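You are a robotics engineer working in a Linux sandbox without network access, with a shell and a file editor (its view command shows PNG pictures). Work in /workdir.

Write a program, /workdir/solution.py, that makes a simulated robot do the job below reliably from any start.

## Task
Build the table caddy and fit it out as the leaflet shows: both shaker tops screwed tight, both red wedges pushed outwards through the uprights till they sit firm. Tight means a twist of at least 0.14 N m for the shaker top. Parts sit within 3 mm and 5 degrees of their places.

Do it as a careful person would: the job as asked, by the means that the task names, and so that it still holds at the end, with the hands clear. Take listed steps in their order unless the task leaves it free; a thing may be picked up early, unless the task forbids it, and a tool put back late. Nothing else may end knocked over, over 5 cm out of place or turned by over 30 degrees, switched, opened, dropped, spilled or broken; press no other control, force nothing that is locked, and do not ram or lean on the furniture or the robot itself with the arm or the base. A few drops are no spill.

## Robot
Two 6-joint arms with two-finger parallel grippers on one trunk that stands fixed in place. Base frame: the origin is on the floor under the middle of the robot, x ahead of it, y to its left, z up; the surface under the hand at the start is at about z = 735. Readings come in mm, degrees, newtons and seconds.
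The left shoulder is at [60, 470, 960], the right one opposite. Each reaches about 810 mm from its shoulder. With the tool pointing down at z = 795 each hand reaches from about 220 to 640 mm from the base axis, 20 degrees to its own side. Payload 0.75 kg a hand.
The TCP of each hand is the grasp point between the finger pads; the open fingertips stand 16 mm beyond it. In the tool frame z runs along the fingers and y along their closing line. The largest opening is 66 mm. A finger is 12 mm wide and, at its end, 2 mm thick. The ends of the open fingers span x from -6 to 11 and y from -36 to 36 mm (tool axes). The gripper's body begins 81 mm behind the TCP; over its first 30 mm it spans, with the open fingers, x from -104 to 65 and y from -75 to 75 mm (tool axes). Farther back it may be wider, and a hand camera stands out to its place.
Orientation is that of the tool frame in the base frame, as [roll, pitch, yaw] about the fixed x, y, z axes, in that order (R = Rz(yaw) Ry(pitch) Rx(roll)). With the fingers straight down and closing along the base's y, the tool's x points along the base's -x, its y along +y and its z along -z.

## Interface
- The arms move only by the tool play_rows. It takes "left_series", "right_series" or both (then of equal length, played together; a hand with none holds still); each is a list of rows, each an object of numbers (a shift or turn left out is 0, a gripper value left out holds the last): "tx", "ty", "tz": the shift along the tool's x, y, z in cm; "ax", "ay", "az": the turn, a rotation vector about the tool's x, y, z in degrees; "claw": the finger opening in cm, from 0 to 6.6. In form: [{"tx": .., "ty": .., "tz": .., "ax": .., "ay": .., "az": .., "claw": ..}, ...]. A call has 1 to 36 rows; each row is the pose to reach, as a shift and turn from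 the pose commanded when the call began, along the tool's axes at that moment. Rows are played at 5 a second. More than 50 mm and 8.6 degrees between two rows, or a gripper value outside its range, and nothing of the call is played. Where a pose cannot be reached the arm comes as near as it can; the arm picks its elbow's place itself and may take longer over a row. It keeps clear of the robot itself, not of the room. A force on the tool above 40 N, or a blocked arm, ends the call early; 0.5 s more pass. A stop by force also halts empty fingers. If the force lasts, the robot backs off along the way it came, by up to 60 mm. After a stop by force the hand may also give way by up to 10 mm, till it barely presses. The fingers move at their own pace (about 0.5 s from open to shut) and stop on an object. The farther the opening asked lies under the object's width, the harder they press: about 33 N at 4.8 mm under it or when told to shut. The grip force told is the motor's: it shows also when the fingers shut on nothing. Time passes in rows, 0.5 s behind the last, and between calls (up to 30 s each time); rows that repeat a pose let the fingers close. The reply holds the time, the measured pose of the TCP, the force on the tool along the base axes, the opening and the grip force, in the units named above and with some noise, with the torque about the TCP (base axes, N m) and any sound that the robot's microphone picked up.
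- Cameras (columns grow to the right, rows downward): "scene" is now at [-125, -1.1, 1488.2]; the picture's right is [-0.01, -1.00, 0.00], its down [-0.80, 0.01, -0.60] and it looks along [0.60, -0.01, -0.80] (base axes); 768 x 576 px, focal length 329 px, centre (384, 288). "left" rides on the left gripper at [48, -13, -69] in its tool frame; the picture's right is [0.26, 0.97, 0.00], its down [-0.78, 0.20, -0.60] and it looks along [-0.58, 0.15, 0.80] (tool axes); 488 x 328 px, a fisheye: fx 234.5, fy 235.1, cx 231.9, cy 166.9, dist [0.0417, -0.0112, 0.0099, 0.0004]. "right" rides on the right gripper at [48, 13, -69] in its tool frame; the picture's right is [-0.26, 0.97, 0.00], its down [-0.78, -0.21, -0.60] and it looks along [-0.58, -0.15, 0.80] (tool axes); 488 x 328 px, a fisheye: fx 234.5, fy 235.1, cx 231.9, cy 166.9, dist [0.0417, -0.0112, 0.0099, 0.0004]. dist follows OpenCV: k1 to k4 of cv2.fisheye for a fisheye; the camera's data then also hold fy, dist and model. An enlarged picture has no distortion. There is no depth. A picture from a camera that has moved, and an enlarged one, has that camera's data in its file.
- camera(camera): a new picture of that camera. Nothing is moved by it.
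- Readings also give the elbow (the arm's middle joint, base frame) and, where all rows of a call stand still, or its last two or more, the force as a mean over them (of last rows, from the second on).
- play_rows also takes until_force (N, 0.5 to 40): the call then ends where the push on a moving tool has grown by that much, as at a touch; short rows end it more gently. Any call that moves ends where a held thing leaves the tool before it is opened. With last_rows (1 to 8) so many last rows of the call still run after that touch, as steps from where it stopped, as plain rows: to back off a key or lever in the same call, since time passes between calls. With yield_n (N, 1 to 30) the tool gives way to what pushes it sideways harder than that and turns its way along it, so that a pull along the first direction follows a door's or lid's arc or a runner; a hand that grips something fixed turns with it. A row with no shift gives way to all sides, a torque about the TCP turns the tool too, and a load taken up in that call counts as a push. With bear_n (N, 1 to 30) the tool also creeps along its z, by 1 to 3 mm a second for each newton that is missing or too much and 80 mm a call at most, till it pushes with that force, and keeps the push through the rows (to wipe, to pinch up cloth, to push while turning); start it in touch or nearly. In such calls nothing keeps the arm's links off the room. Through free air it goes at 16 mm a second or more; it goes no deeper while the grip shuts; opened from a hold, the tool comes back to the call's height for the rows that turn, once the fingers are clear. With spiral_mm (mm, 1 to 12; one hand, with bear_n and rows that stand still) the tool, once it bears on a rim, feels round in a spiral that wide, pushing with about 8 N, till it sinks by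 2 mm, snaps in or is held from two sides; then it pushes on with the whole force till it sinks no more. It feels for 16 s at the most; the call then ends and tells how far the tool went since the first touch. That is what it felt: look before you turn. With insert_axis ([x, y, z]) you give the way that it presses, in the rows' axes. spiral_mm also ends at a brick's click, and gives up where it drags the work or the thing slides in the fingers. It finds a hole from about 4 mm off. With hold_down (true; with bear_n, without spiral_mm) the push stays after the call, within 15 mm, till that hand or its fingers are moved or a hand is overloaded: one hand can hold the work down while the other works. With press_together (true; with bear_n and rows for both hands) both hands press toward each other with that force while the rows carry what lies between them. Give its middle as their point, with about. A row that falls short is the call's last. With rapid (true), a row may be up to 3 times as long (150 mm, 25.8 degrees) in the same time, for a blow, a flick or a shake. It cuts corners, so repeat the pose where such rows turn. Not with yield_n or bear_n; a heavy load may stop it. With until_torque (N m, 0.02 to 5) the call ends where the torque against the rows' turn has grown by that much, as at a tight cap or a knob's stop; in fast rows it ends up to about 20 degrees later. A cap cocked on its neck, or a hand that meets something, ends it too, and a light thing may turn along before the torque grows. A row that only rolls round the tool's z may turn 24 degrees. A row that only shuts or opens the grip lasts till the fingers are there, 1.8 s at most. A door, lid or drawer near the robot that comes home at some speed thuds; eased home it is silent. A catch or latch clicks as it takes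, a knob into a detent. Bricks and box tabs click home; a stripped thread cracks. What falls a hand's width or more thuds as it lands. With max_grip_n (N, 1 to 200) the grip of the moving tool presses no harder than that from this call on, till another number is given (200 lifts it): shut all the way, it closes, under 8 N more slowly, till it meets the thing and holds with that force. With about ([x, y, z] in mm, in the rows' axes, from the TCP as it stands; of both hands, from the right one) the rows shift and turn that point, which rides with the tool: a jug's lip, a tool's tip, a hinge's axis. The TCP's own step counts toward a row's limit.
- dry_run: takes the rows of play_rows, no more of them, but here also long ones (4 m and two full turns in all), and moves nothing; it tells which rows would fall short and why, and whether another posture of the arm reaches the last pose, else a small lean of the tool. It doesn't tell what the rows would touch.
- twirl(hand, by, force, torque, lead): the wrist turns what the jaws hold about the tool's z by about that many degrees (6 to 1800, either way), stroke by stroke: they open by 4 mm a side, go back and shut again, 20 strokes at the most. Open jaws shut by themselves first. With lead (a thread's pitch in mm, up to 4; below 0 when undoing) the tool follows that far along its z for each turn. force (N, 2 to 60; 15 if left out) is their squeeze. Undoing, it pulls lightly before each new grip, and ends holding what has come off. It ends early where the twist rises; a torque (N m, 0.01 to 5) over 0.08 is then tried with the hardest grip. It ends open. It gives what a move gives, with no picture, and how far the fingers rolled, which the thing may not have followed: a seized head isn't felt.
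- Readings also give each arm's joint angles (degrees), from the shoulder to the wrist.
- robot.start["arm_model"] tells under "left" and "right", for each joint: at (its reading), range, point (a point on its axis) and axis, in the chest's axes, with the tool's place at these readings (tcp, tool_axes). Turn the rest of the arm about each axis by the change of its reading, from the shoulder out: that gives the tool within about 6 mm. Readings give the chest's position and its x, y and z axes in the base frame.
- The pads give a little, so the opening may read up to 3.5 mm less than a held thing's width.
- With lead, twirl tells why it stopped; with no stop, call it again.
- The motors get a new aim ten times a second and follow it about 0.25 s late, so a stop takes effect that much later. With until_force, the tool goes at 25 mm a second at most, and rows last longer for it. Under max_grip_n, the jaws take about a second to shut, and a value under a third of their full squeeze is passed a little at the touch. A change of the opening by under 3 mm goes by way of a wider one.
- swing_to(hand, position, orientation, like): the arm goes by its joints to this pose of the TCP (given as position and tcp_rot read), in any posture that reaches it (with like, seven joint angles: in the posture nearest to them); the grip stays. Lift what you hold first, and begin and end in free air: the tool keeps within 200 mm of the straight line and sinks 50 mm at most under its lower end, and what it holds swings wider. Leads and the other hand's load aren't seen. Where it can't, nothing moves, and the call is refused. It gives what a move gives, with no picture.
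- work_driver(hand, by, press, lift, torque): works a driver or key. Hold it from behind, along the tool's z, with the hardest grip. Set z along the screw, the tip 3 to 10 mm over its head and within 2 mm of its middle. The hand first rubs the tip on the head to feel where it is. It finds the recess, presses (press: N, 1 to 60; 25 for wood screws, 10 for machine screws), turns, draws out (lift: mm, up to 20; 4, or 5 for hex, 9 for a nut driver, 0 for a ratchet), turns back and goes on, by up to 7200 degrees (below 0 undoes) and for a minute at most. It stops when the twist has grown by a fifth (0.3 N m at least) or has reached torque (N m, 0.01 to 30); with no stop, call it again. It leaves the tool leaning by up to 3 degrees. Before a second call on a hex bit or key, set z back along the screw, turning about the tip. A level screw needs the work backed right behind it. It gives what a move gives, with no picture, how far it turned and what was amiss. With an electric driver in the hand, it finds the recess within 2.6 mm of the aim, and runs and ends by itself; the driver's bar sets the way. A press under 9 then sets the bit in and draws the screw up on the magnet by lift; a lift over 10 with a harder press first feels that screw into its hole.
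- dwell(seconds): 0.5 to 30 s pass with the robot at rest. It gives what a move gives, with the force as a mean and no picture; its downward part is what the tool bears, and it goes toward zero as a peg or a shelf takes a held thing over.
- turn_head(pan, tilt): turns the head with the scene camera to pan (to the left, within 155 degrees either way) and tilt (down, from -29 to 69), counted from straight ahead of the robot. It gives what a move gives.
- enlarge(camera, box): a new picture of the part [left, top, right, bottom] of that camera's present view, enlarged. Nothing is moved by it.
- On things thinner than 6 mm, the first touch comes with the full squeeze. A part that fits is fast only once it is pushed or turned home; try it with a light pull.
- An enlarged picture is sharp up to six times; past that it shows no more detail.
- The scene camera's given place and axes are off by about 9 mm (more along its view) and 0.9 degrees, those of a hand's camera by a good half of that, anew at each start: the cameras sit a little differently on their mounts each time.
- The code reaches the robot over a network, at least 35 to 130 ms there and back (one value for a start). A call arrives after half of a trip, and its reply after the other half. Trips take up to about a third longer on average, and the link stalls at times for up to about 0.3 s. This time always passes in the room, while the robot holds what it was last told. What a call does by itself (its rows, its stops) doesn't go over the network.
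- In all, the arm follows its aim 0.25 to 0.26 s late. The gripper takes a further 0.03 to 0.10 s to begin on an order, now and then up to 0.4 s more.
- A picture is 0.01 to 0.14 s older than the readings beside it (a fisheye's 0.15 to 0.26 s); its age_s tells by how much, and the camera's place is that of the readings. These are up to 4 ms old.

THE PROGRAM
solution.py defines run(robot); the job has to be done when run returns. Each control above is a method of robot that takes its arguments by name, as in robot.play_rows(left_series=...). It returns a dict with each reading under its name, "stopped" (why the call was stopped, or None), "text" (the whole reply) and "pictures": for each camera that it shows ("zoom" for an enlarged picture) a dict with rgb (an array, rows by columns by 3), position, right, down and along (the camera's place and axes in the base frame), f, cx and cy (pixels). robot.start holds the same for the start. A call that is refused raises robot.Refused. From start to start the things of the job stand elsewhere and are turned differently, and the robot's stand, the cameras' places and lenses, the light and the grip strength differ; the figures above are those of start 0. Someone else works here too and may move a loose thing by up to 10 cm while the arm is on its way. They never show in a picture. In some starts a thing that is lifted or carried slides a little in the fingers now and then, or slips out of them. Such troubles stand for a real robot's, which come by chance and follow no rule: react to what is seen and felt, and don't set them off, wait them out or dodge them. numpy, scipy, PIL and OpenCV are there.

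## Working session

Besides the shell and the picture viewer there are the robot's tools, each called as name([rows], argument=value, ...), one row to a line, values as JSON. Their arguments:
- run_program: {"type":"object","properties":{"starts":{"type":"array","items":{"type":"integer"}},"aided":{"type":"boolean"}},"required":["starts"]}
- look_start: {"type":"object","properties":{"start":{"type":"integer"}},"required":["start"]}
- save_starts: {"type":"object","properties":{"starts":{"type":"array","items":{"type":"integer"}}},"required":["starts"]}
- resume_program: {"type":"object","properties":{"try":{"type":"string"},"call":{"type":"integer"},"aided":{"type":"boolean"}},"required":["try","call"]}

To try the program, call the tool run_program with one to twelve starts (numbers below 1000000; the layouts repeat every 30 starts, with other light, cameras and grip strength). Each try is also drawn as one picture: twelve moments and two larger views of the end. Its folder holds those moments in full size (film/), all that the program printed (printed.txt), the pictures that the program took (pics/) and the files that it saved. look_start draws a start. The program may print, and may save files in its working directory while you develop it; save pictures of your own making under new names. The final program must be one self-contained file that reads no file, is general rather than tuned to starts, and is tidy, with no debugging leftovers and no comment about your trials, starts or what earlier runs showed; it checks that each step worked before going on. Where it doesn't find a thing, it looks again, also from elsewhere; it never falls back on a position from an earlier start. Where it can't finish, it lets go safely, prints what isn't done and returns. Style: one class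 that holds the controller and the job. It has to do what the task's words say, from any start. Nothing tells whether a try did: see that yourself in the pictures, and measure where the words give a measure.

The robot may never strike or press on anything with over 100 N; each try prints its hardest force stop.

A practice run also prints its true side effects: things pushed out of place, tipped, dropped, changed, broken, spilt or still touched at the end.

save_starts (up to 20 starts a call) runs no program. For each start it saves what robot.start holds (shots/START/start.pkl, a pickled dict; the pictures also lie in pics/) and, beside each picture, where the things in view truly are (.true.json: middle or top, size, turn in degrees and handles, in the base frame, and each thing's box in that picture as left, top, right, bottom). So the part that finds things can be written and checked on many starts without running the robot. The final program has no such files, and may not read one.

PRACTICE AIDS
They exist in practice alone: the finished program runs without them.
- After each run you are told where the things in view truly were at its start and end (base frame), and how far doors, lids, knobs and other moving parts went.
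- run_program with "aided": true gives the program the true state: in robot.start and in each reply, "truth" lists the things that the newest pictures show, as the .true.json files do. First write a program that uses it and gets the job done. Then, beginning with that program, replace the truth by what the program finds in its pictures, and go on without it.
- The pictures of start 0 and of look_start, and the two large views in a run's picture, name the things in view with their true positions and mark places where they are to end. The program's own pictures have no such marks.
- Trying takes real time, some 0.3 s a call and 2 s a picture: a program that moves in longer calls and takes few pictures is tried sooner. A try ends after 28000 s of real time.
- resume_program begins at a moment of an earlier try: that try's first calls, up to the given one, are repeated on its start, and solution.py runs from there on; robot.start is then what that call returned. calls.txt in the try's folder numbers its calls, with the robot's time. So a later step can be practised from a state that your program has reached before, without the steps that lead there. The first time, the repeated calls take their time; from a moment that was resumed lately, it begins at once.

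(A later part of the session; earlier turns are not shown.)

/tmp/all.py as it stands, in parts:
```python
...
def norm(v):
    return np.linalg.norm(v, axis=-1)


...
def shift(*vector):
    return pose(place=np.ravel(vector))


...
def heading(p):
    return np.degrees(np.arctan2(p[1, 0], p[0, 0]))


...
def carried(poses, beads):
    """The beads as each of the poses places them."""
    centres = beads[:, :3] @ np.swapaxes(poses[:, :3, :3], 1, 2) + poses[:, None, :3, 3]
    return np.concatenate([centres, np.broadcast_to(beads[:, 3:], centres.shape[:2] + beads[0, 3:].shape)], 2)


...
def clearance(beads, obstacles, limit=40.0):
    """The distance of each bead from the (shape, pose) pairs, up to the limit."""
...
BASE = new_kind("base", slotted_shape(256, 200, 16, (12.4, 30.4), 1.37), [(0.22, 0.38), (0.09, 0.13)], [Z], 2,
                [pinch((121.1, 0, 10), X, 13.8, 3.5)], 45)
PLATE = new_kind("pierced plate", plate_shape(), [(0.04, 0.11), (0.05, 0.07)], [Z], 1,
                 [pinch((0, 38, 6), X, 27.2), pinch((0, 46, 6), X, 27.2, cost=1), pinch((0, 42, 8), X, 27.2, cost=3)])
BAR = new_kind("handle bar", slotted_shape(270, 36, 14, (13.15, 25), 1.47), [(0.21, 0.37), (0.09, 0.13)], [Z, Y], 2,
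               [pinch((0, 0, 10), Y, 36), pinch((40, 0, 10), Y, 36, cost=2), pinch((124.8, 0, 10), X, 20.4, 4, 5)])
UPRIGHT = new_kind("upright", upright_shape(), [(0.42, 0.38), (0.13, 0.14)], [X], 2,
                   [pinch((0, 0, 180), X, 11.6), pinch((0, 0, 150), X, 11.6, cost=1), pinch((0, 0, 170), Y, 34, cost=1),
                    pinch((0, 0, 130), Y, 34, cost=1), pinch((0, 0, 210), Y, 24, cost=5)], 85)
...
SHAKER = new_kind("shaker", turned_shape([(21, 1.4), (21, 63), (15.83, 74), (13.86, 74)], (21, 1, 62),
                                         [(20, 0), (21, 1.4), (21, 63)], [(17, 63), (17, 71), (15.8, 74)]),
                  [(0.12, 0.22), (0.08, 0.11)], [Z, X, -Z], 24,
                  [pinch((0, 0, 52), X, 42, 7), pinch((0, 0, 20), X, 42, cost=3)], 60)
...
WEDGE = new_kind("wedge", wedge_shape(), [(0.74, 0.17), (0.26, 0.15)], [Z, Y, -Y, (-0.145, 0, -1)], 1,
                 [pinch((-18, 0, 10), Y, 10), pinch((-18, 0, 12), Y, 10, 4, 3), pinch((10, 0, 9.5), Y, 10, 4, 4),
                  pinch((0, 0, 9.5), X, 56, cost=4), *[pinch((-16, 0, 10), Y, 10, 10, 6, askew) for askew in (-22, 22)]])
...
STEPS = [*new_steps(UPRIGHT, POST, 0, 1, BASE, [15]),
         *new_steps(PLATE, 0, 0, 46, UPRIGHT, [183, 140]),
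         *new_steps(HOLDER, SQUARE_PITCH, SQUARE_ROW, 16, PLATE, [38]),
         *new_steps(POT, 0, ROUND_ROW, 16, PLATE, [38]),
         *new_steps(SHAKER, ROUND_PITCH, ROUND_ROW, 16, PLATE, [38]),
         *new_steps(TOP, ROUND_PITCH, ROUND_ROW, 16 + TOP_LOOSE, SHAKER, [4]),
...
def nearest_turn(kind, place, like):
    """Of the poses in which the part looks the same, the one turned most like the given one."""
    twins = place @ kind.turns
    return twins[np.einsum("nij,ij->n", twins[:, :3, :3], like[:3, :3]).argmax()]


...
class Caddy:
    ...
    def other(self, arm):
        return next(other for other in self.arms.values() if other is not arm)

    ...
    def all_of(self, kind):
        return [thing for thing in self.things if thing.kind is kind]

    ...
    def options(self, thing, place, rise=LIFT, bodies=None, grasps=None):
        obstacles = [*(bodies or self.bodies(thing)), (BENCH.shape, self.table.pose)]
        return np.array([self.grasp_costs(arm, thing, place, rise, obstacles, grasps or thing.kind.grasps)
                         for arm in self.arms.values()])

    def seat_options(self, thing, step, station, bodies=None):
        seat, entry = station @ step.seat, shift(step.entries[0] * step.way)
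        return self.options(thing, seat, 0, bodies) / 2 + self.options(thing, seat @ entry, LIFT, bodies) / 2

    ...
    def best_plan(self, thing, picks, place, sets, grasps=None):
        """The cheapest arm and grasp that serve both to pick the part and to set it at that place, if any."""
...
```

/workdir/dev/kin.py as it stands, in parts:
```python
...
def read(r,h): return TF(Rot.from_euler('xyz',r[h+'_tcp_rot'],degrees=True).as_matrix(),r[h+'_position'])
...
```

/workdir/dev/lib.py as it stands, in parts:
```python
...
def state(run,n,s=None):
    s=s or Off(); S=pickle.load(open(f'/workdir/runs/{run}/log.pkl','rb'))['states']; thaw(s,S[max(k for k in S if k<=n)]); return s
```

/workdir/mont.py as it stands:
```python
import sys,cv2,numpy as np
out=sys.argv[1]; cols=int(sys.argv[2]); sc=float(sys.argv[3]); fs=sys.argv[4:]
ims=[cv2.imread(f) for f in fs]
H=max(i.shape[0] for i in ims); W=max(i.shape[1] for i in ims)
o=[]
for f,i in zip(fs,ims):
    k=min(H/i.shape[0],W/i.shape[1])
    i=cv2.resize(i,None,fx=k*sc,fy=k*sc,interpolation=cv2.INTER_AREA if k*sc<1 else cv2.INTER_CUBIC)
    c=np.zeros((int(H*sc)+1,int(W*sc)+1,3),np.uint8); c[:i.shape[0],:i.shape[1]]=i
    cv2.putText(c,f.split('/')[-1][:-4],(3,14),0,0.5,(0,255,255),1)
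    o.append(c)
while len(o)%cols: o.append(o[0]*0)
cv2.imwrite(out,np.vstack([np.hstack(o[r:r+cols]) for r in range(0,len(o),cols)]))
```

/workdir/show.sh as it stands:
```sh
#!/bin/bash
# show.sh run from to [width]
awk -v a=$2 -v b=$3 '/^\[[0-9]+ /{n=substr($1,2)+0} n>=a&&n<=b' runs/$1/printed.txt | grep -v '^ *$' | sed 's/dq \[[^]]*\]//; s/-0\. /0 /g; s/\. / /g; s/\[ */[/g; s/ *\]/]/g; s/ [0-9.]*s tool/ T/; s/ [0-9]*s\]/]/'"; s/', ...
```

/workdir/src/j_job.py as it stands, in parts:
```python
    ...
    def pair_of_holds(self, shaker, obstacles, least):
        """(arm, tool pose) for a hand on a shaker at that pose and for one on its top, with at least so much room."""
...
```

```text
                                                                                                                                                                                                                                                                                                                                                                                                                                                                                                                                                                                                                                                                                                                                                                                                                                                                                                                                                                                                                                                                                                                                                                                                                                                                                                                                                                                                                                                                                                                                                                                                                                                                                                                                                                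                                                                                                                                                                                                                                                                                                                                                                                                                                                                                                                                                                                                                                                                                                                
EVENTS 
END ok up1.3 up1.0 pl1.4 ho1.3 ho1.6 po2.0 sh2.0 sh2.7 to2.0 to2.7 ba1.0 we+2.5(2.6) we+1.5(2.0) wall 1594

start 5: the program ran to its end; ended at 1462 s after 701 calls; force stops 0; side effects: tc holder on the floor; picture: runs/032_start5/film.png
truly, at the start (base frame, mm): caddy base middle [549.0, -63.0, 743.0], turned 179.0 degrees; pierced plate middle [565.0, 250.0, 755.0], turned -90.0 degrees; handle bar middle [355.0, -131.0, 742.0], turned -82.0 degrees; dark upright middle [620.0, -260.0, 852.0], turned -90.0 degrees; red wedge middle [517.0, -325.0, 743.0], turned -112.0 degrees; lacquered holder middle [367.0, 217.0, 794.0], turned -24.0 degrees; spice shaker middle [447.0, -236.0, 772.0], turned -4.0 degrees; dark upright middle [620.0, -340.0, 852.0], turned -90.0 degrees; red wedge middle [623.0, -539.0, 743.0], turned 12.0 degrees; lacquered holder middle [391.0, 397.0, 794.0], turned -73.0 degrees; spice shaker middle [716.0, -409.0, 772.0], turned -27.0 degrees; toothpick pot middle [703.0, -272.0, 766.0], turned 115.0 degrees; shaker top middle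 [389.0, -343.0, 743.0], turned 59.0 degrees; shaker top middle [422.0, -511.0, 743.0], turned 41.0 degrees
truly, at the end (base frame, mm): caddy base middle [426.0, -25.0, 743.0], turned -99.0 degrees; pierced plate middle [426.0, -26.0, 785.0], turned -99.0 degrees; handle bar middle [527.0, -655.0, 742.0], turned 179.0 degrees; dark upright middle [408.0, -132.0, 850.0], turned -99.0 degrees; red wedge middle [517.0, -325.0, 743.0], turned -112.0 degrees; lacquered holder middle [489.0, 11.0, 810.0], turned 171.0 degrees; spice shaker middle [520.0, -447.0, 772.0], turned 96.0 degrees; dark upright middle [443.0, 81.0, 850.0], turned -99.0 degrees; red wedge middle [623.0, -539.0, 743.0], turned 12.0 degrees; lacquered holder middle [285.0, -26.0, 59.0], turned 89.0 degrees; spice shaker middle [716.0, -409.0, 772.0], turned -27.0 degrees; toothpick pot middle [703.0, -272.0, 766.0], turned 115.0 degrees; shaker top middle [389.0, -343.0, 743.0], turned 59.0 degrees; shaker top middle [422.0, -511.0, 743.0], turned 41.0 degrees
                                                                                                                                                                                                                                                                                                                                                                                                                                                                                                                                                                                                                                                                                                                                                                                                                                                                                                                                                                                                                                                                                                                                                                                                                                                                                                                                                                                                     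                                                                                                                                                                                                                                                                                                                                                                                                                                                                                                                                                                                                                                                                                                     
EVENTS 331 the holder is not seen in the fingers ['choose', 'set_aside', 'pick',  ; 351 LOST holder ; 402 the right holder is not to be found [] ; 472 the right holder is not to be found [] ; 542 the right holder is not to be found [] ; 615 the right holder is not to be found [] ; 685 the right holder is not to be found []
END right holder up0.7 up1.2 pl1.0 ho0.7 ho91.4 po419.6 sh515.3 sh399.2 to400.2 to275.1 ba664.6/82 we-382.6(452.9)/167 we+181.6(302.8)/13 wall 1310

start 7: the program ran to its end; ended at 1397 s after 926 calls; force stops 0; side effects: none; picture: runs/032_start7/film.png
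truly, at the start (base frame, mm): caddy base middle [481.0, 50.0, 743.0], turned -18.0 degrees; pierced plate middle [515.0, 350.0, 755.0], turned -90.0 degrees; handle bar middle [272.0, 33.0, 742.0], turned 88.0 degrees; dark upright middle [570.0, -160.0, 852.0], turned -90.0 degrees; red wedge middle [276.0, -250.0, 743.0], turned -110.0 degrees; lacquered holder middle [338.0, 280.0, 794.0], turned -117.0 degrees; spice shaker middle [553.0, -357.0, 772.0], turned -28.0 degrees; dark upright middle [570.0, -240.0, 852.0], turned -90.0 degrees; red wedge middle [667.0, -132.0, 743.0], turned -141.0 degrees; lacquered holder middle [335.0, 495.0, 794.0], turned 110.0 degrees; spice shaker middle [421.0, -235.0, 772.0], turned 14.0 degrees; toothpick pot middle [427.0, -298.0, 766.0], turned 33.0 degrees; shaker top middle [661.0, -395.0, 743.0], turned -10.0 degrees; shaker top middle [416.0, -390.0, 743.0], turned -16.0 degrees
truly, at the end (base frame, mm): caddy base middle [408.0, 4.0, 743.0], turned -80.0 degrees; pierced plate middle [409.0, 4.0, 785.0], turned -80.0 degrees; handle bar middle [408.0, 3.0, 928.0], turned -80.0 degrees; dark upright middle [428.0, -103.0, 850.0], turned -80.0 degrees; red wedge middle [390.0, 104.0, 943.0], turned 99.0 degrees; lacquered holder middle [456.0, 59.0, 810.0], turned 10.0 degrees; spice shaker middle [342.0, 59.0, 788.0], turned -155.0 degrees; dark upright middle [389.0, 110.0, 850.0], turned -80.0 degrees; red wedge middle [427.0, -98.0, 943.0], turned -79.0 degrees; lacquered holder middle [473.0, -31.0, 810.0], turned 10.0 degrees; spice shaker middle [366.0, -70.0, 788.0], turned 124.0 degrees; toothpick pot middle [353.0, -6.0, 782.0], turned 132.0 degrees; shaker top middle [366.0, -70.0, 823.0], turned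 144.0 degrees; shaker top middle [342.0, 59.0, 823.0], turned -66.0 degrees
                                                                                                                                                                                                                                                                                                                                                                                                                                                                                                                                                                                                                                                                                                                                                                                                                                                                                                                                                                                                                                                                                                                                                                                                                                                                                                                                                                                                                                                                                                                                                                                                                                                                                                                                                                                                                                                                                                                                                                                                                                                                                                                                                                                                                                                                                                                                                                                                                   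                                                             
EVENTS 
END ok up0.4 up1.4 pl1.0 ho0.2 ho1.0 po0.3 sh0.7 sh1.8 to0.7 to1.9 ba1.0 we+1.1(1.2) we+3.2(3.4) wall 1509

start 8: the program ran to its end; ended at 1353 s after 880 calls; force stops 0; side effects: none; picture: runs/032_start8/film.png
truly, at the start (base frame, mm): caddy base middle [539.0, 19.0, 743.0], turned 3.0 degrees; pierced plate middle [515.0, 300.0, 755.0], turned -90.0 degrees; handle bar middle [319.0, -5.0, 742.0], turned 95.0 degrees; dark upright middle [570.0, -210.0, 852.0], turned -90.0 degrees; red wedge middle [454.0, -231.0, 743.0], turned -55.0 degrees; lacquered holder middle [340.0, 204.0, 794.0], turned -31.0 degrees; spice shaker middle [414.0, -389.0, 772.0], turned -118.0 degrees; dark upright middle [570.0, -290.0, 852.0], turned -90.0 degrees; red wedge middle [515.0, -387.0, 743.0], turned -101.0 degrees; lacquered holder middle [334.0, 359.0, 794.0], turned -148.0 degrees; spice shaker middle [482.0, -317.0, 772.0], turned -88.0 degrees; toothpick pot middle [393.0, -280.0, 766.0], turned 35.0 degrees; shaker top middle [476.0, -137.0, 743.0], turned 52.0 degrees; shaker top middle [740.0, -275.0, 743.0], turned 162.0 degrees
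truly, at the end (base frame, mm): caddy base middle [395.0, -21.0, 743.0], turned 91.0 degrees; pierced plate middle [396.0, -21.0, 785.0], turned -89.0 degrees; handle bar middle [395.0, -21.0, 928.0], turned -89.0 degrees; dark upright middle [397.0, -129.0, 850.0], turned -89.0 degrees; red wedge middle [397.0, -124.0, 943.0], turned -90.0 degrees; lacquered holder middle [453.0, -66.0, 810.0], turned 1.0 degrees; spice shaker middle [338.0, 45.0, 788.0], turned 157.0 degrees; dark upright middle [394.0, 87.0, 850.0], turned -89.0 degrees; red wedge middle [394.0, 82.0, 943.0], turned 90.0 degrees; lacquered holder middle [452.0, 26.0, 810.0], turned 91.0 degrees; spice shaker middle [342.0, -87.0, 788.0], turned -19.0 degrees; toothpick pot middle [339.0, -21.0, 782.0], turned 165.0 degrees; shaker top middle [338.0, 45.0, 823.0], turned 53.0 degrees; shaker top middle [342.0, -87.0, 823.0], turned 147.0 degrees
                                                                                                                                                                                                                                                                                                                                                                                                                                                                                                                                                                                                                                                                                                                                                                                                                                                                                                                                                                                                                                                                                                                                                                                                                                                                                                                                                                                                                                                                                                                            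                                                                                                                                                                                                                                                                                                                                                                                                                                                                                                                                                                                                                                                                                                                                                                                                                                                                                                                                                    
EVENTS 
END ok up0.9 up0.1 pl1.0 ho0.8 ho0.2 po1.0 sh1.0 sh2.1 to1.0 to2.1 ba0.0 we+2.5(2.6) we+2.5(2.5) wall 1537

start 20: the program ran to its end; ended at 1439 s after 937 calls; force stops 0; side effects: none; picture: runs/032_start20/film.png
truly, at the start (base frame, mm): caddy base middle [543.0, -54.0, 743.0], turned -91.0 degrees; pierced plate middle [565.0, 250.0, 755.0], turned -90.0 degrees; handle bar middle [343.0, -43.0, 742.0], turned -88.0 degrees; dark upright middle [620.0, -260.0, 852.0], turned -90.0 degrees; red wedge middle [489.0, -323.0, 743.0], turned 73.0 degrees; lacquered holder middle [379.0, 159.0, 794.0], turned 129.0 degrees; spice shaker middle [448.0, -485.0, 772.0], turned 131.0 degrees; dark upright middle [620.0, -340.0, 852.0], turned -90.0 degrees; red wedge middle [420.0, -327.0, 743.0], turned -4.0 degrees; lacquered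 holder middle [422.0, 432.0, 794.0], turned 2.0 degrees; spice shaker middle [348.0, -475.0, 772.0], turned 149.0 degrees; toothpick pot middle [714.0, -409.0, 766.0], turned -99.0 degrees; shaker top middle [391.0, -262.0, 743.0], turned -129.0 degrees; shaker top middle [640.0, -457.0, 743.0], turned 89.0 degrees
truly, at the end (base frame, mm): caddy base middle [432.0, -15.0, 743.0], turned -101.0 degrees; pierced plate middle [433.0, -15.0, 785.0], turned -101.0 degrees; handle bar middle [433.0, -15.0, 928.0], turned -101.0 degrees; dark upright middle [411.0, -121.0, 850.0], turned -101.0 degrees; red wedge middle [453.0, 86.0, 943.0], turned 79.0 degrees; lacquered holder middle [497.0, 20.0, 810.0], turned 169.0 degrees; spice shaker middle [366.0, -68.0, 788.0], turned 109.0 degrees; dark upright middle [453.0, 91.0, 850.0], turned -101.0 degrees; red wedge middle [412.0, -116.0, 943.0], turned -100.0 degrees; lacquered holder middle [479.0, -70.0, 810.0], turned 79.0 degrees; spice shaker middle [390.0, 62.0, 788.0], turned -169.0 degrees; toothpick pot middle [378.0, -3.0, 782.0], turned -135.0 degrees; shaker top middle [390.0, 62.0, 823.0], turned -106.0 degrees; shaker top middle [366.0, -68.0, 823.0], turned 78.0 degrees
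                                                                                                                                                                                                                                                                                                                                                                                                                                                                                                                                                                                                                                                                                                                                                                                                                                                                                                                                                                                                                                                                                                                                                                                                                                                                                                                                                                                                                                                                                                                                                                                                                                                                                                                                                                                                                                                                                                                                                                                                                                                                                                                                                                                                                                                                                                                                                                                                                                                                                
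EVENTS 
END ok up0.4 up0.4 pl1.0 ho0.8 ho1.0 po1.6 sh1.6 sh1.9 to1.6 to1.9 ba1.0 we+2.7(3.0) we+2.5(2.5) wall 1551

start 6: the program ran to its end; ended at 1440 s after 943 calls; force stops 0; side effects: none; picture: runs/032_start6/film.png
truly, at the start (base frame, mm): caddy base middle [514.0, -40.0, 743.0], turned 170.0 degrees; pierced plate middle [515.0, 300.0, 755.0], turned -90.0 degrees; handle bar middle [300.0, -34.0, 742.0], turned -97.0 degrees; dark upright middle [570.0, -210.0, 852.0], turned -90.0 degrees; red wedge middle [502.0, -353.0, 743.0], turned 120.0 degrees; lacquered holder middle [320.0, 228.0, 794.0], turned 135.0 degrees; spice shaker middle [295.0, -273.0, 772.0], turned -69.0 degrees; dark upright middle [570.0, -290.0, 852.0], turned -90.0 degrees; red wedge middle [440.0, -340.0, 743.0], turned -4.0 degrees; lacquered holder middle [314.0, 349.0, 794.0], turned 25.0 degrees; spice shaker middle [684.0, -373.0, 772.0], turned 18.0 degrees; toothpick pot middle [438.0, -214.0, 766.0], turned -78.0 degrees; shaker top middle [471.0, -453.0, 743.0], turned -25.0 degrees; shaker top middle [376.0, -464.0, 743.0], turned 126.0 degrees
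truly, at the end (base frame, mm): caddy base middle [398.0, -23.0, 743.0], turned 89.0 degrees; pierced plate middle [399.0, -22.0, 785.0], turned -91.0 degrees; handle bar middle [397.0, -22.0, 928.0], turned -91.0 degrees; dark upright middle [395.0, -131.0, 850.0], turned 89.0 degrees; red wedge middle [400.0, 79.0, 943.0], turned 87.0 degrees; lacquered holder middle [454.0, -69.0, 810.0], turned 178.0 degrees; spice shaker middle [344.0, 46.0, 788.0], turned 35.0 degrees; dark upright middle [400.0, 85.0, 850.0], turned -91.0 degrees; red wedge middle [395.0, -126.0, 943.0], turned -92.0 degrees; lacquered holder middle [455.0, 23.0, 810.0], turned 179.0 degrees; spice shaker middle [341.0, -86.0, 788.0], turned 50.0 degrees; toothpick pot middle [342.0, -20.0, 782.0], turned -119.0 degrees; shaker top middle [341.0, -86.0, 823.0], turned 102.0 degrees; shaker top middle [344.0, 46.0, 823.0], turned 20.0 degrees
                                                                                                                                                                                                                                                                                                                                                                                                                                                                                                                                                                                                                                                                                                                                                                                                                                                                                                                                                                                                                                                                                                                                                                                                                                                                                                                                                                                                                                                                                                                           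                                                                                                                                                                                                                                                                                                                                                                                                                                                                                                                                                                                                                                                                                                                                                                                                                                                                                                                                                   
EVENTS 
END ok up0.1 up1.1 pl1.4 ho1.3 ho1.0 po2.0 sh2.2 sh2.0 to2.2 to2.0 ba1.4 we+1.5(1.5)/2 we+2.5(2.8) wall 1571

start 10: the program ran to its end; ended at 1407 s after 946 calls; force stops 0; side effects: none; picture: runs/032_start10/film.png
truly, at the start (base frame, mm): caddy base middle [508.0, 21.0, 743.0], turned -87.0 degrees; pierced plate middle [515.0, 300.0, 755.0], turned -90.0 degrees; handle bar middle [318.0, -85.0, 742.0], turned -91.0 degrees; dark upright middle [570.0, -210.0, 852.0], turned -90.0 degrees; red wedge middle [638.0, -469.0, 743.0], turned -137.0 degrees; lacquered holder middle [342.0, 245.0, 794.0], turned 15.0 degrees; spice shaker middle [641.0, -169.0, 772.0], turned 91.0 degrees; dark upright middle [570.0, -290.0, 852.0], turned -90.0 degrees; red wedge middle [410.0, -171.0, 743.0], turned -112.0 degrees; lacquered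 holder middle [327.0, 378.0, 794.0], turned 117.0 degrees; spice shaker middle [762.0, -287.0, 772.0], turned 34.0 degrees; toothpick pot middle [623.0, -401.0, 766.0], turned 53.0 degrees; shaker top middle [426.0, -414.0, 743.0], turned 70.0 degrees; shaker top middle [409.0, -271.0, 743.0], turned -114.0 degrees
truly, at the end (base frame, mm): caddy base middle [398.0, -6.0, 743.0], turned -91.0 degrees; pierced plate middle [399.0, -6.0, 785.0], turned -91.0 degrees; handle bar middle [399.0, -6.0, 928.0], turned 89.0 degrees; dark upright middle [397.0, -114.0, 850.0], turned 89.0 degrees; red wedge middle [397.0, -109.0, 943.0], turned -91.0 degrees; lacquered holder middle [455.0, 40.0, 810.0], turned 89.0 degrees; spice shaker middle [343.0, 61.0, 788.0], turned -147.0 degrees; dark upright middle [400.0, 102.0, 850.0], turned -91.0 degrees; red wedge middle [400.0, 96.0, 944.0], turned 88.0 degrees; lacquered holder middle [454.0, -52.0, 810.0], turned -1.0 degrees; spice shaker middle [342.0, -71.0, 788.0], turned 71.0 degrees; toothpick pot middle [342.0, -5.0, 782.0], turned 14.0 degrees; shaker top middle [342.0, -71.0, 823.0], turned -180.0 degrees; shaker top middle [343.0, 61.0, 823.0], turned -150.0 degrees
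                                                                                                                                                                                                                                                                                                                                                                                                                                                                                                                                                                                                                                                                                                                                                                                                                                                                                                                                                                                                                                                                                                                                                                                                                                                                                                                                                                                                                                                                                                                                                                                                                                                                                                                                                                                                                                                                                                                                                                                                                                                                                                                                                                                                                                                                                                                                                                                                                                                                                
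EVENTS 
END ok up0.1 up0.9 pl1.0 ho1.3 ho1.0 po0.0 sh0.2 sh1.1 to0.3 to1.2 ba1.0 we+1.5(1.5) we+2.5(2.6) wall 1577

start 12: the program ran to its end; ended at 932 s after 632 calls; force stops 0; side effects: none; picture: runs/032_start12/film.png
truly, at the start (base frame, mm): caddy base middle [534.0, -25.0, 743.0], turned 8.0 degrees; pierced plate middle [515.0, 300.0, 755.0], turned -90.0 degrees; handle bar middle [318.0, 12.0, 742.0], turned -101.0 degrees; dark upright middle [570.0, -210.0, 852.0], turned -90.0 degrees; red wedge middle [449.0, -350.0, 743.0], turned 52.0 degrees; lacquered holder middle [344.0, 240.0, 794.0], turned -84.0 degrees; spice shaker middle [645.0, -482.0, 772.0], turned 39.0 degrees; dark upright middle [570.0, -290.0, 852.0], turned -90.0 degrees; red wedge middle [452.0, -534.0, 743.0], turned -52.0 degrees; lacquered holder middle [343.0, 401.0, 794.0], turned -42.0 degrees; spice shaker middle [731.0, -275.0, 772.0], turned 176.0 degrees; toothpick pot middle [394.0, -222.0, 766.0], turned -156.0 degrees; shaker top middle [312.0, -410.0, 743.0], turned -6.0 degrees; shaker top middle [677.0, -207.0, 743.0], turned 179.0 degrees
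truly, at the end (base frame, mm): caddy base middle [407.0, 7.0, 743.0], turned -80.0 degrees; pierced plate middle [525.0, 295.0, 755.0], turned -85.0 degrees; handle bar middle [495.0, 533.0, 742.0], turned -3.0 degrees; dark upright middle [570.0, -210.0, 852.0], turned -90.0 degrees; red wedge middle [449.0, -350.0, 743.0], turned 52.0 degrees; lacquered holder middle [344.0, 240.0, 794.0], turned -84.0 degrees; spice shaker middle [645.0, -482.0, 772.0], turned 39.0 degrees; dark upright middle [570.0, -290.0, 852.0], turned -90.0 degrees; red wedge middle [452.0, -534.0, 743.0], turned -52.0 degrees; lacquered holder middle [343.0, 401.0, 794.0], turned -42.0 degrees; spice shaker middle [731.0, -275.0, 772.0], turned 176.0 degrees; toothpick pot middle [394.0, -222.0, 766.0], turned -156.0 degrees; shaker top middle [312.0, -410.0, 743.0], turned -6.0 degrees; shaker top middle [677.0, -207.0, 743.0], turned 179.0 degrees
                                                                                                                                                                                                                                                                                                                                                                                                                                                                                                                                                                                                                                                                                                                                                                                                                                                                                                                                                                                                                                                                                                                                                                                                                                                                                                                                                                                                                                                                                                               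                                                                                                                                                                                                                                                                                                                                                                                                                                                                                                                                                                                                                                  
EVENTS 182 the base could not be drawn near [] ; 273 the base could not be drawn near [] ; 359 the base could not be drawn near [] ; 452 the base could not be drawn near [] ; 537 the base could not be drawn near [] ; 629 the base could not be drawn near []
END drawing the base near up370.9/10 up181.8/10 pl312.7/5 ho210.3/4 ho297.4/4 po223.9 sh516.3 sh422.4 to438.5 to352.5 ba564.8/77 we-459.4(501.4)/48 we+258.4(327.4)/132 wall 879

start 13: the program ran to its end; ended at 1335 s after 892 calls; force stops 0; side effects: none; picture: runs/032_start13/film.png
truly, at the start (base frame, mm): caddy base middle [545.0, -50.0, 743.0], turned -90.0 degrees; pierced plate middle [515.0, 250.0, 755.0], turned -90.0 degrees; handle bar middle [369.0, -9.0, 742.0], turned -94.0 degrees; dark upright middle [570.0, -260.0, 852.0], turned -90.0 degrees; red wedge middle [516.0, -552.0, 743.0], turned 89.0 degrees; lacquered holder middle [349.0, 191.0, 794.0], turned 162.0 degrees; spice shaker middle [359.0, -353.0, 772.0], turned -173.0 degrees; dark upright middle [570.0, -340.0, 852.0], turned -90.0 degrees; red wedge middle [496.0, -454.0, 743.0], turned -137.0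 degrees; lacquered holder middle [334.0, 392.0, 794.0], turned 177.0 degrees; spice shaker middle [444.0, -253.0, 772.0], turned -32.0 degrees; toothpick pot middle [651.0, -365.0, 766.0], turned 68.0 degrees; shaker top middle [335.0, -461.0, 743.0], turned 51.0 degrees; shaker top middle [337.0, -254.0, 743.0], turned 77.0 degrees
truly, at the end (base frame, mm): caddy base middle [397.0, -32.0, 743.0], turned -91.0 degrees; pierced plate middle [396.0, -31.0, 785.0], turned -91.0 degrees; handle bar middle [397.0, -31.0, 928.0], turned -92.0 degrees; dark upright middle [394.0, -140.0, 850.0], turned -91.0 degrees; red wedge middle [395.0, -134.0, 943.0], turned -92.0 degrees; lacquered holder middle [453.0, -80.0, 810.0], turned -1.0 degrees; spice shaker middle [338.0, -96.0, 788.0], turned 14.0 degrees; dark upright middle [399.0, 76.0, 850.0], turned -91.0 degrees; red wedge middle [399.0, 71.0, 943.0], turned 88.0 degrees; lacquered holder middle [455.0, 12.0, 810.0], turned 89.0 degrees; spice shaker middle [341.0, 36.0, 788.0], turned 0.0 degrees; toothpick pot middle [340.0, -31.0, 782.0], turned -15.0 degrees; shaker top middle [338.0, -96.0, 823.0], turned 25.0 degrees; shaker top middle [341.0, 36.0, 823.0], turned 109.0 degrees
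                                                                                                                                                                                                                                                                                                                                                                                                                                                                                                                                                                                                                                                                                                                                                                                                                                                                                                                                                                                                                                                                                                                                                                                                                                                                                                                                                                                                                                                                                                                                                                                                                                                                                                                                                                                                                                                                                                                                                                                                                                                                                                                                                                                                                                                                                                                                                 
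EVENTS 269 the left holder does not sit right [] ; 286 the holder is not where it was ['pick', 'take_hold', 'reach'] ; 297 LOST holder
END ok up0.1 up1.1 pl1.4 ho1.0 ho1.0 po1.0 sh1.6 sh2.1 to1.6 to2.1 ba1.0 we+2.5(2.5) we+1.5(1.5) wall 1460

start 17: the program ran to its end; ended at 1475 s after 1003 calls; force stops 0; side effects: none; picture: runs/032_start17/film.png
truly, at the start (base frame, mm): caddy base middle [542.0, -45.0, 743.0], turned -84.0 degrees; pierced plate middle [565.0, 250.0, 755.0], turned -90.0 degrees; handle bar middle [366.0, -15.0, 742.0], turned -89.0 degrees; dark upright middle [620.0, -260.0, 852.0], turned -90.0 degrees; red wedge middle [411.0, -403.0, 743.0], turned 29.0 degrees; lacquered holder middle [382.0, 277.0, 794.0], turned -118.0 degrees; spice shaker middle [532.0, -274.0, 772.0], turned 142.0 degrees; dark upright middle [620.0, -340.0, 852.0], turned -90.0 degrees; red wedge middle [547.0, -212.0, 743.0], turned -165.0 degrees; lacquered holder middle [450.0, 461.0, 794.0], turned -64.0 degrees; spice shaker middle [530.0, -488.0, 772.0], turned -10.0 degrees; toothpick pot middle [547.0, -397.0, 766.0], turned -124.0 degrees; shaker top middle [445.0, -233.0, 743.0], turned 42.0 degrees; shaker top middle [420.0, -329.0, 743.0], turned 40.0 degrees
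truly, at the end (base frame, mm): caddy base middle [411.0, -19.0, 743.0], turned -91.0 degrees; pierced plate middle [411.0, -18.0, 785.0], turned -91.0 degrees; handle bar middle [411.0, -19.0, 928.0], turned 89.0 degrees; dark upright middle [408.0, -127.0, 850.0], turned -91.0 degrees; red wedge middle [414.0, 83.0, 943.0], turned 87.0 degrees; lacquered holder middle [469.0, 26.0, 810.0], turned 179.0 degrees; spice shaker middle [353.0, -84.0, 788.0], turned 76.0 degrees; dark upright middle [413.0, 89.0, 850.0], turned -91.0 degrees; red wedge middle [408.0, -122.0, 943.0], turned -90.0 degrees; lacquered holder middle [467.0, -65.0, 810.0], turned -91.0 degrees; spice shaker middle [356.0, 49.0, 788.0], turned -110.0 degrees; toothpick pot middle [354.0, -17.0, 782.0], turned 20.0 degrees; shaker top middle [356.0, 49.0, 823.0], turned -2.0 degrees; shaker top middle [353.0, -84.0, 823.0], turned -128.0 degrees
                                                                                                                                                                                                                                                                                                                                                                                                                                                                                                                                                                                                                                                                                                                                                                                                                                                                                                                                                                                                                                                                                                                                                                                                                                                                                                                                                                                                                                                                                                                         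                                                                                                                                                                                                                                                                                                                                                                                                                                                                                                                                                                                                                                                                                                                                                                                                                                                                                                            
EVENTS 404 the left shaker does not sit right []
END ok up0.1 up1.1 pl1.0 ho0.2 ho1.0 po1.4 sh1.0 sh0.9 to1.1 to0.9 ba0.0 we+1.5(2.0)/2 we+2.5(2.8) wall 1610
```

```bash
cd /workdir; ./show.sh 032_start2 340 349 170 | grep -v 'TRUTH\|SEEN\|\[sss\]'; echo; ./show.sh 032_start5 318 352 170 | grep -v 'TRUTH\|SEEN\|\[sss\]' | head -30; echo; ./show.sh 032_start12 72 150 150 | grep '>> [dp]\|plate\|!!\|\[s[lr]\].*base' | head -24
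```

```text
[341] measure [sr] m0.97 n926 s1.4 T [0 0.3 -0.2 0 0 0] | toothpick pot m0.98 n209 [-0.1 -0.3 0.1 -0.4 -0.1 0] | base m1.00 n112 [-0.1 0 0 0 -0.1 0] | pierced plate m0.96
[341] enrol toothpick pot True [1.3 0.2]
[342] >> install left shaker
[345] >> pick shaker
[348] measure [sr] m0.45 n324 s2.6 T [0.6 -0.3 0.1 -0.2 0 -0.1] | shaker m0.41 n306 [-2.1 0.6 1.7 -0.3 0.5 0]
[348] measure [sr] m0.39 n325 s2.6 T [0.7 -0.1 0.2 0 -0.1 0] | shaker m0.35 n307 [-10.2 3.8 7.8 0 1.7 0]
left shaker: the shaker is not where it was
[348] >> recover
[348] !! the shaker is not where it was [picktake_holdreach]

[318] >> set_aside holder
[318] >> pick holder
[321] measure [sl] m0.94 n494 s1.6 T [-0.1 -0.1 -0.2 0 0.1 0.1] | holder m0.94 n475 [0.2 0.1 0.1 0 -0.1 -0.1]
[327] drive l 6 contact err [-0.9 -0.9 -1 -0.1 0.1 0.3] F [1.3, 0.3, 2.3] T [-0.02, 0.14, 0.03] w 23.0
[328] grip 0 w 5.4 F 33.1
[331] measure [sl] m0.16 n338 s3.3 T [0.7 0.7 0.8 0.1 0 0] | holder m0.13 n324 [3.1 1 -0.2 -0.4 -1.7 2.5]
[331] measure [sl] m0.12 n366 s3.0 T [0.3 0.4 0.4 0 0 0] | holder m0.09 n351 [32 9.9 6.2 7.3 -22.5 -2.2]
[331] measure [sl] m0.21 n155 s4.7 T [1 0.7 1.1 0 0 0] | holder m0.14 n141 [82.8 23.4 36.3 11.4 -38 -2.5]
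right holder: the holder is not seen in the fingers
[331] >> recover
[331] !! the holder is not seen in the fingers [chooseset_asidepicksight_load]
[332] >> set_down left
[335] measure [sl] m0.21 n343 s4.1 T [0.8 0.9 1 0.1 0 0] | holder m0.17 n322 [5 3.2 1.6 0.8 -3.1 2.8]
[335] measure [sl] m0.14 n365 s2.6 T [-0.1 0.2 0 0 -0.1 0] | holder m0.11 n350 [31.9 12.2 0.4 6.8 -16.1 -2.6]
[335] measure [sl] m0.24 n132 s3.9 T [0.1 0.5 0.3 0.1 0 0] | holder m0.17 n117 [78.4 24.3 40.2 13.5 -37.2 -4.6]
[335] >> set_down left
[338] measure [sl] m0.20 n331 s3.6 T [0.5 0.3 0.4 0 0 0] | holder m0.17 n317 [-9.3 -7.3 2.4 -3.8 3.7 3.2]
[338] measure [sl] m0.18 n309 s4.2 T [-0.1 -0.1 -0.1 0 0 0] | holder m0.14 n294 [-32.4 -17.9 -4.8 -8.4 11.5 -2.4]
[338] measure [sl] m0.22 n168 s4.0 T [-0.4 -0.4 -0.6 0 0 0] | holder m0.16 n153 [81.5 25.2 32.6 14 -37.8 -4]
[338] >> set_down left
[341] measure [sl] m0.18 n332 s2.8 T [0.1 0.1 0.1 0 0 0] | holder m0.15 n317 [0.5 -1.6 -1 -2.3 1.5 1.2]
[341] measure [sl] m0.20 n310 s4.0 T [-0.3 -0.2 -0.4 0 0 0] | holder m0.18 n287 [24 10.4 5.5 3.6 -5.3 -5.5]
[341] measure [sl] m0.33 n139 s4.2 T [0.6 0.5 0.8 0.1 0 0] | holder m0.26 n116 [76.8 24.7 41.4 13 -36.7 -3]
[342] measure [s] m0.94 n1453 s1.0 0.7s | base m1.00 n128 [-0.1 0 0 0 -0.1 0] | holder m0.95 n250 [-0.3 -0.2 0.1 -0.1 0 0.1] | pierced plate m0.93 n748 [0 -0.2 0.1 -0.1 0
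[343] measure [s] m0.93 n1278 s0.8 0.3s | holder m0.93 n250 [-0.5 0 0.4 0 0.1 0.1] | base m0.94 n16 [0.1 0 0 0 0 0] | pierced plate m0.91 n677 [0.1 0 0 0 0 0.1] | upright
[344] measure [s] m0.94 n1460 s0.9 0.3s | pierced plate m0.92 n748 [0 -0.1 0 0 0 0] | base m1.00 n128 [-0.1 0 0.1 0 -0.1 0] | holder m0.96 n250 [0 -0.1 0.2 -0.1 0.1 0] | 
[345] measure [s] m0.93 n1088 s1.2 0.3s | upright m0.94 n163 [-0.1 0 0.3 0 0 0.1] | base m0.98 n52 [0 -0.1 0.1 0 -0.1 0] | holder m0.93 n245 [-0.1 -0.2 0.2 -0.1 0.1 0] | 
[346] measure [s] m0.95 n992 s0.9 0.5s | upright m0.98 n169 [0.1 0.1 0.1 0 0 0] | base m1.00 n18 [0 0.1 0.1 0 0 0] | holder m0.94 n250 [-0.1 -0.2 0.1 -0.1 0.1 0] | pierce
[346] >> install right holder
[351] measure [s] m0.25 n278 s3.0 0.1s | holder m0.25 n278 [-6.2 -2.3 2.3 -0.8 0.6 1.6]

[72] >> place_base
[75] measure [sss] m0.84 n1425 s0.6 0.2s | pierced plate m0.84 n1425 [0.2 0.1 -0.3 0 0 0]
[75] >> pick handle bar
[96] measure [sss] m0.84 n1425 s0.6 0.1s | pierced plate m0.84 n1425 [0.2 0.1 -0.3 0 0 0]
[96] >> drag
[99] measure [sl] m0.97 n389 s1.2 T [-0.1 0 0.3 0 0 0.1] | base m0.97 n389 [0.1 -0.1 -0.1 0 0 -0.1]
[113] measure [sl] m0.96 n538 s3.2 T [-0.4 -0.3 -0.2 0 0 0] | base m0.96 n538 [9.1 0 0 0 0 4.7]
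[113] >> drag
[117] measure [sr] m0.96 n507 s0.8 T [0 0.1 0.2 0 0.1 0] | base m0.96 n462 [0 0 0 0 0 0.]
[127] measure [sr] m0.95 n468 s0.8 T [0.1 0 0.2 0 0.1 0] | base m0.95 n424 [0.4 -0.5 0 0 0 -0.1]
[127] >> drag
[130] measure [sr] m0.95 n473 s0.8 T [0.1 0.1 0.2 0 0.1 0] | base m0.95 n427 [-0.1 0 0 0 0 0]
[140] measure [sr] m0.96 n475 s0.6 T [0 -0.1 0 0 0.1 0] | base m0.96 n425 [0.1 0.5 0 0 0 0.1]
[140] >> drag
[143] measure [sr] m0.95 n477 s0.8 T [0.1 0 0.2 0 0.1 0] | base m0.95 n427 [0.1 0 0 0 0 0]
```

```bash
cd /workdir && python3 mont.py pics/m.png 1 0.62 runs/032_start2/dbg/0348.jpg runs/032_start5/dbg/0321.jpg runs/032_start5/dbg/0331.jpg; ./show.sh 032_start2 342 345 120 | grep shaker; ./show.sh 032_start2 356 360 120 | grep shaker; grep 'pierced plate m' runs/032_start12/printed.txt | cut -c1-130 | sed -n '1,30p' | grep "'s', 's'" ; grep -n 'pick pierced\|TRUTH base' runs/032_start12/printed.txt | cut -c1-60
```

```text
[342] >> install left shaker
[345] measure [sss] m0.99 n174 s0.1 0.0s | shaker m0.99 n174 [0.1 0 0 0 0 0]
[345] measure [sss] m0.94 n114 s0.1 0.0s | shaker top m0.94 n114 [0 0 0 0 0 -0.]
[345] >> pick shaker
[357] >> install left shaker
[360] measure [sss] m0.99 n174 s0.1 0.0s | shaker m0.99 n174 [0.1 0 0 0 0 0]
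[360] measure [sss] m0.94 n114 s0.1 0.0s | shaker top m0.94 n114 [0 0 0 0 0 -0.]
[360] measure [sss] m0.96 n103 s0.1 0.0s | shaker top m0.96 n103 [0.1 0 0 0 0 0]
[360] measure [sss] m0.76 n325 s1.4 0.0s | shaker m0.76 n325 [0.4 -0.5 0 -0.2 0.4 0]
[360] >> pick shaker
[75 140s] measure ['s', 's', 's'] m0.84 n1425 s0.6 0.2s  | pierced plate m0.84 n1425 [ 0.2  0.1 -0.3 -0.   0.  -0. ]
[96 173s] measure ['s', 's', 's'] m0.84 n1425 s0.6 0.1s  | pierced plate m0.84 n1425 [ 0.2  0.1 -0.3 -0.   0.  -0. ]
[187 299s] measure ['s', 's', 's'] m0.38 n1438 s4.1 0.2s  | pierced plate m0.38 n1438 [ 1.1 -1.3  0.1 -0.  -0.1  0.8]
[278 409s] measure ['s', 's', 's'] m0.90 n1531 s0.7 0.1s  | pierced plate m0.90 n1531 [ 0.2  0.1 -0.3  0.   0.   0.1]
[364 535s] measure ['s', 's', 's'] m0.90 n1531 s0.7 0.3s  | pierced plate m0.90 n1531 [ 0.2  0.1 -0.3  0.   0.   0.1]
[457 670s] measure ['s', 's', 's'] m0.90 n1531 s0.7 0.1s  | pierced plate m0.90 n1531 [ 0.2  0.1 -0.3  0.   0.   0.1]
[542 799s] measure ['s', 's', 's'] m0.90 n1531 s0.7 0.2s  | pierced plate m0.90 n1531 [ 0.2  0.1 -0.3  0.   0.   0.1]
158:[183 292s] TRUTH base [410.   7. 735.] -80
233:[274 402s] TRUTH base [410.   7. 735.] -80
307:[360 527s] TRUTH base [409.   8. 735.] -80
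381:[453 663s] TRUTH base [409.   7. 735.] -80
455:[538 792s] TRUTH base [408.   8. 735.] -80
529:[630 924s] TRUTH base [407.   7. 735.] -80
532:[632 932s] TRUTH base [407.   7. 735.] -80
```

View /workdir/pics/m.png

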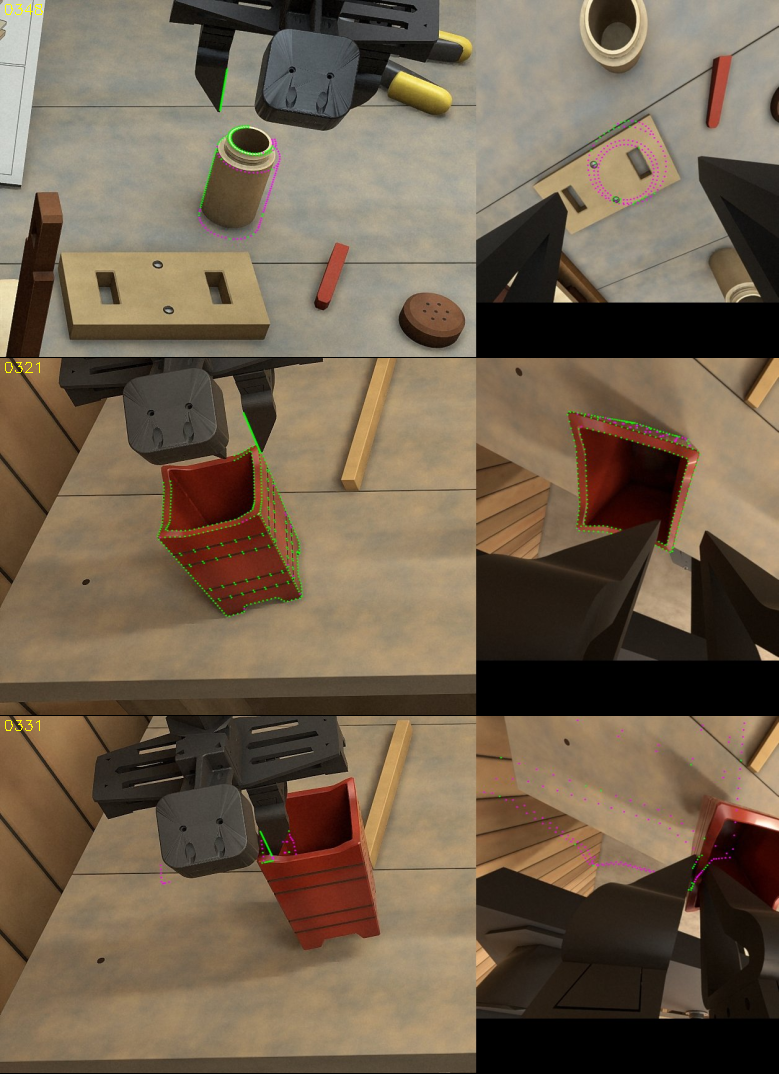

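```bash
cd /workdir && export OMP_NUM_THREADS=1 && grep 'detect shaker [F(]\|>> find\|LOST' runs/032_start2/printed.txt | cut -c1-110 | head; ./show.sh 032_start2 17 26 120 | grep '| shaker m'; ./show.sh 032_start13 255 300 150 | grep -v 'SEEN\|\[sss\]\|\[s\] ' | cut -c1-150 | head -24; ./show.sh 032_start17 390 425 170 | grep 'enrol\|>>\|\[sr\]' | cut -c1-130; cat > /tmp/a.py <<'E'
exec(open('/workdir/dev/lib.py').read())
import warnings; warnings.simplefilter('ignore')
s=state('032_start12',96); way=np.array([p for sh,p in s.reserved if sh is BASE.shape]); print([(*p[:2,3].round(),round(heading(p))) for p in way[::2]])
plate,=s.all_of(PLATE); print(clearance(carried(way,BASE.beads),[(PLATE.shape,plate.pose)]).min(1))
s=state('032_start12',140); b=nearest_turn(BASE,s.base.pose,way[-1]); print(b[:3,3],heading(b))
for nm,station in (('goal',way[-1]),('real',b)):
  for margin in (0,2,5,8):
        (plate,), nearer, farther = s.all_of(PLATE), shift(-margin * X) @ station, shift(-margin * Y) @ station
        uprights = [(UPRIGHT.shape, farther @ step.seat) for step in STEPS[:2]]
        r=[bool(s.best_plan(plate, s.options(plate, plate.pose, bodies=s.fixtures), farther,s.seat_options(plate, STEPS[2], farther, s.fixtures + uprights)))]
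        for step in [step for step in STEPS if step.kind is SHAKER]:
            others = [(other.kind.shape, nearer @ other.seat) for other in STEPS if other.kind not in (BAR, WEDGE) and norm(other.seat[:2, 3] - step.seat[:2, 3]) > 1]
            r.append([l for l in (5,3,1) if s.pair_of_holds(nearer @ step.seat, s.fixtures + others, l)][:1])
        print(nm,margin,r,end='; ')
E
python3 /tmp/a.py | sed 's/np.float64//g'
```

```text
[18 6s] detect shaker (array([ 347.2, -341.8,  772. ]), np.float64(-73.6), 0)
[18 6s] detect shaker False
[21 6s] detect shaker False
[22 6s] detect shaker False
[27 6s] detect shaker False
[80 143s] detect shaker False
[83 143s] >> find shaker
[84 143s] detect shaker (array([ 558.3, -313.4,  824.7]), np.float64(-0.3), 1)
[18] measure [s] m0.99 n174 s0.3 0.2s | shaker m0.99 n174 [0.2 -0.1 0 0 0 0]
[20] measure [s] m0.52 n171 s0.4 0.1s | shaker m0.52 n171 [0.9 -0.5 0 0 0 0]
[21] measure [s] m0.40 n171 s2.4 0.2s | shaker m0.40 n171 [-6.7 1.5 0 0.1 0 0]
[21] measure [s] m0.42 n171 s2.4 0.1s | shaker m0.42 n171 [-6.8 1.4 0 0 0 0]
[255] measure [sl] m0.89 n1272 s1.3 T [0.3 0.1 0 0 -0.1 0] | holder m0.87 n272 [0.5 0.1 0.1 0.1 -0.1 0.1] | base m1.00 n26 [0 -0.1 0 0 0 0] | pierced 
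[256] drive l 7 contact err [-0.3 -1.4 2.3 -0.4 -0.1 -0.3] F [1.7, -1.4, 1.7] T [0.06, 0.16, 0.07] w 5.0
[258] measure [sl] m0.90 n1133 s0.8 T [0 0 -0.2 0 0 0] | holder m0.86 n198 [-0.2 -0.2 -0.3 -0.2 0.2 0] | base m1.00 n27 [0 -0.1 0 0 0 0] | pierced pla
[264] measure [sl] m0.91 n1101 s0.8 T [0 -0.2 -0.1 0 0 0] | holder m0.87 n185 [0.1 -0.5 -0.2 -0.1 0 -0.1] | base m1.00 n27 [0.1 0 0 0 0 0] | pierced p
[264] >> release left
[265] grip 23.1 w 23.0 F 0.1
[268] measure [sl] m0.91 n1096 s2.2 T [0 -0.1 0.1 0 0 0] | holder m0.86 n263 [0.6 0.6 -1 0.7 0.2 -0.1] | base m1.00 n22 [0.1 0.2 0 0 0 -0.1] | pierced
[268] enrol left holder False [2.9 0.3]
[269] TRUTH base [397 -32 735.] -91 | holder [-43 59.3] z16.0 y179 t0
left holder: the left holder does not sit right
[269] >> recover
[269] !! the left holder does not sit right []
[270] TRUTH base [397 -32 735.] -91 | plate [0 0.] z46.0 y-1 t0 | upright [108 -1.1] z1.0 y-1 t0 | upright [-108 1.1] z1.0 y-1 t0 | holder [-43 59.3] 
[275] >> install left holder
[279] enrol left holder True [2.5 0.4]
[280] TRUTH base [397 -32 735.] -91 | holder [-43 59.3] z16.0 y179 t0
[280] >> install right holder
[283] >> pick holder
[286] measure [sl] m0.35 n737 s4.0 T [0.1 0.3 0.1 0.2 0.3 0.1] | holder m0.16 n562 [-1.3 3 0 0 0 -1.9]
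[286] measure [sl] m0.40 n735 s4.4 T [0.1 0.2 0 0.1 0.4 0] | holder m0.23 n560 [10 -1.3 0 0.1 0 -8.2]
right holder: the holder is not where it was
[286] >> recover
[286] !! the holder is not where it was [picktake_holdreach]
[287] TRUTH base [397 -32 735.] -91 | plate [0 0.] z46.0 y-1 t0 | upright [108 -1.1] z1.0 y-1 t0 | upright [-108 1.1] z1.0 y-1 t0 | holder [-43 59.3] 
[391] measure [sr] m0.92 n820 s1.7 T [-0.3 -0.1 -0.1 0 0 0] | shaker m0.93 n168 [-1.1 -0.1 -0.1 0 0.9 0] | base m0.95 n97 [0 0 0 0
[395] measure [sr] m0.91 n650 s2.5 T [0.2 -0.2 0.3 0 0 0] | shaker m0.89 n143 [0.1 -0.1 0.2 0 0.1 0] | base m0.97 n79 [0 0.1 0 0 0
[399] measure [sr] m0.93 n607 s1.9 T [0 0.2 -0.3 0 0 0] | shaker m0.93 n132 [0.9 0.6 -0.2 0.4 -0.7 0] | base m0.96 n77 [-0.1 -0.1 
[399] >> release right
[403] measure [sr] m0.91 n791 s1.7 T [-0.2 0.1 -0.1 0 0 0] | shaker m0.91 n175 [-0.2 -0.4 -0.2 -0.7 0.4 0] | base m0.97 n97 [0.1 0
[403] enrol left shaker False [2.5 0.5]
[404] >> recover
[414] >> install left shaker
[418] enrol left shaker True [2.3 0.1]
[419] >> install right shaker
[422] >> pick shaker
[425] measure [sr] m0.96 n496 s1.6 T [0.1 0 0.1 0.1 0.1 -0.1] | shaker m0.96 n337 [0 0 0 0 0.1 0]
[((529.0), (-20.0), 7), ((498.0), (-11.0), -15), ((467.0), (-3.0), -37), ((435.0), (6.0), -59), ((404.0), (14.0), -81)]
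[40.   40.   40.   40.   25.07 15.33 11.53 13.66 21.5 ]
[405.91  13.37 735.01] -80.83425305464763
goal 0 [True, [3], [5]]; goal 2 [True, [3], [5]]; goal 5 [True, [3], [5]]; goal 8 [True, [5], [5]]; real 0 [True, [5], [5]]; real 2 [True, [3], [5]]; real 5 [True, [3], [5]]; real 8 [True, [5], [5]]; 
```

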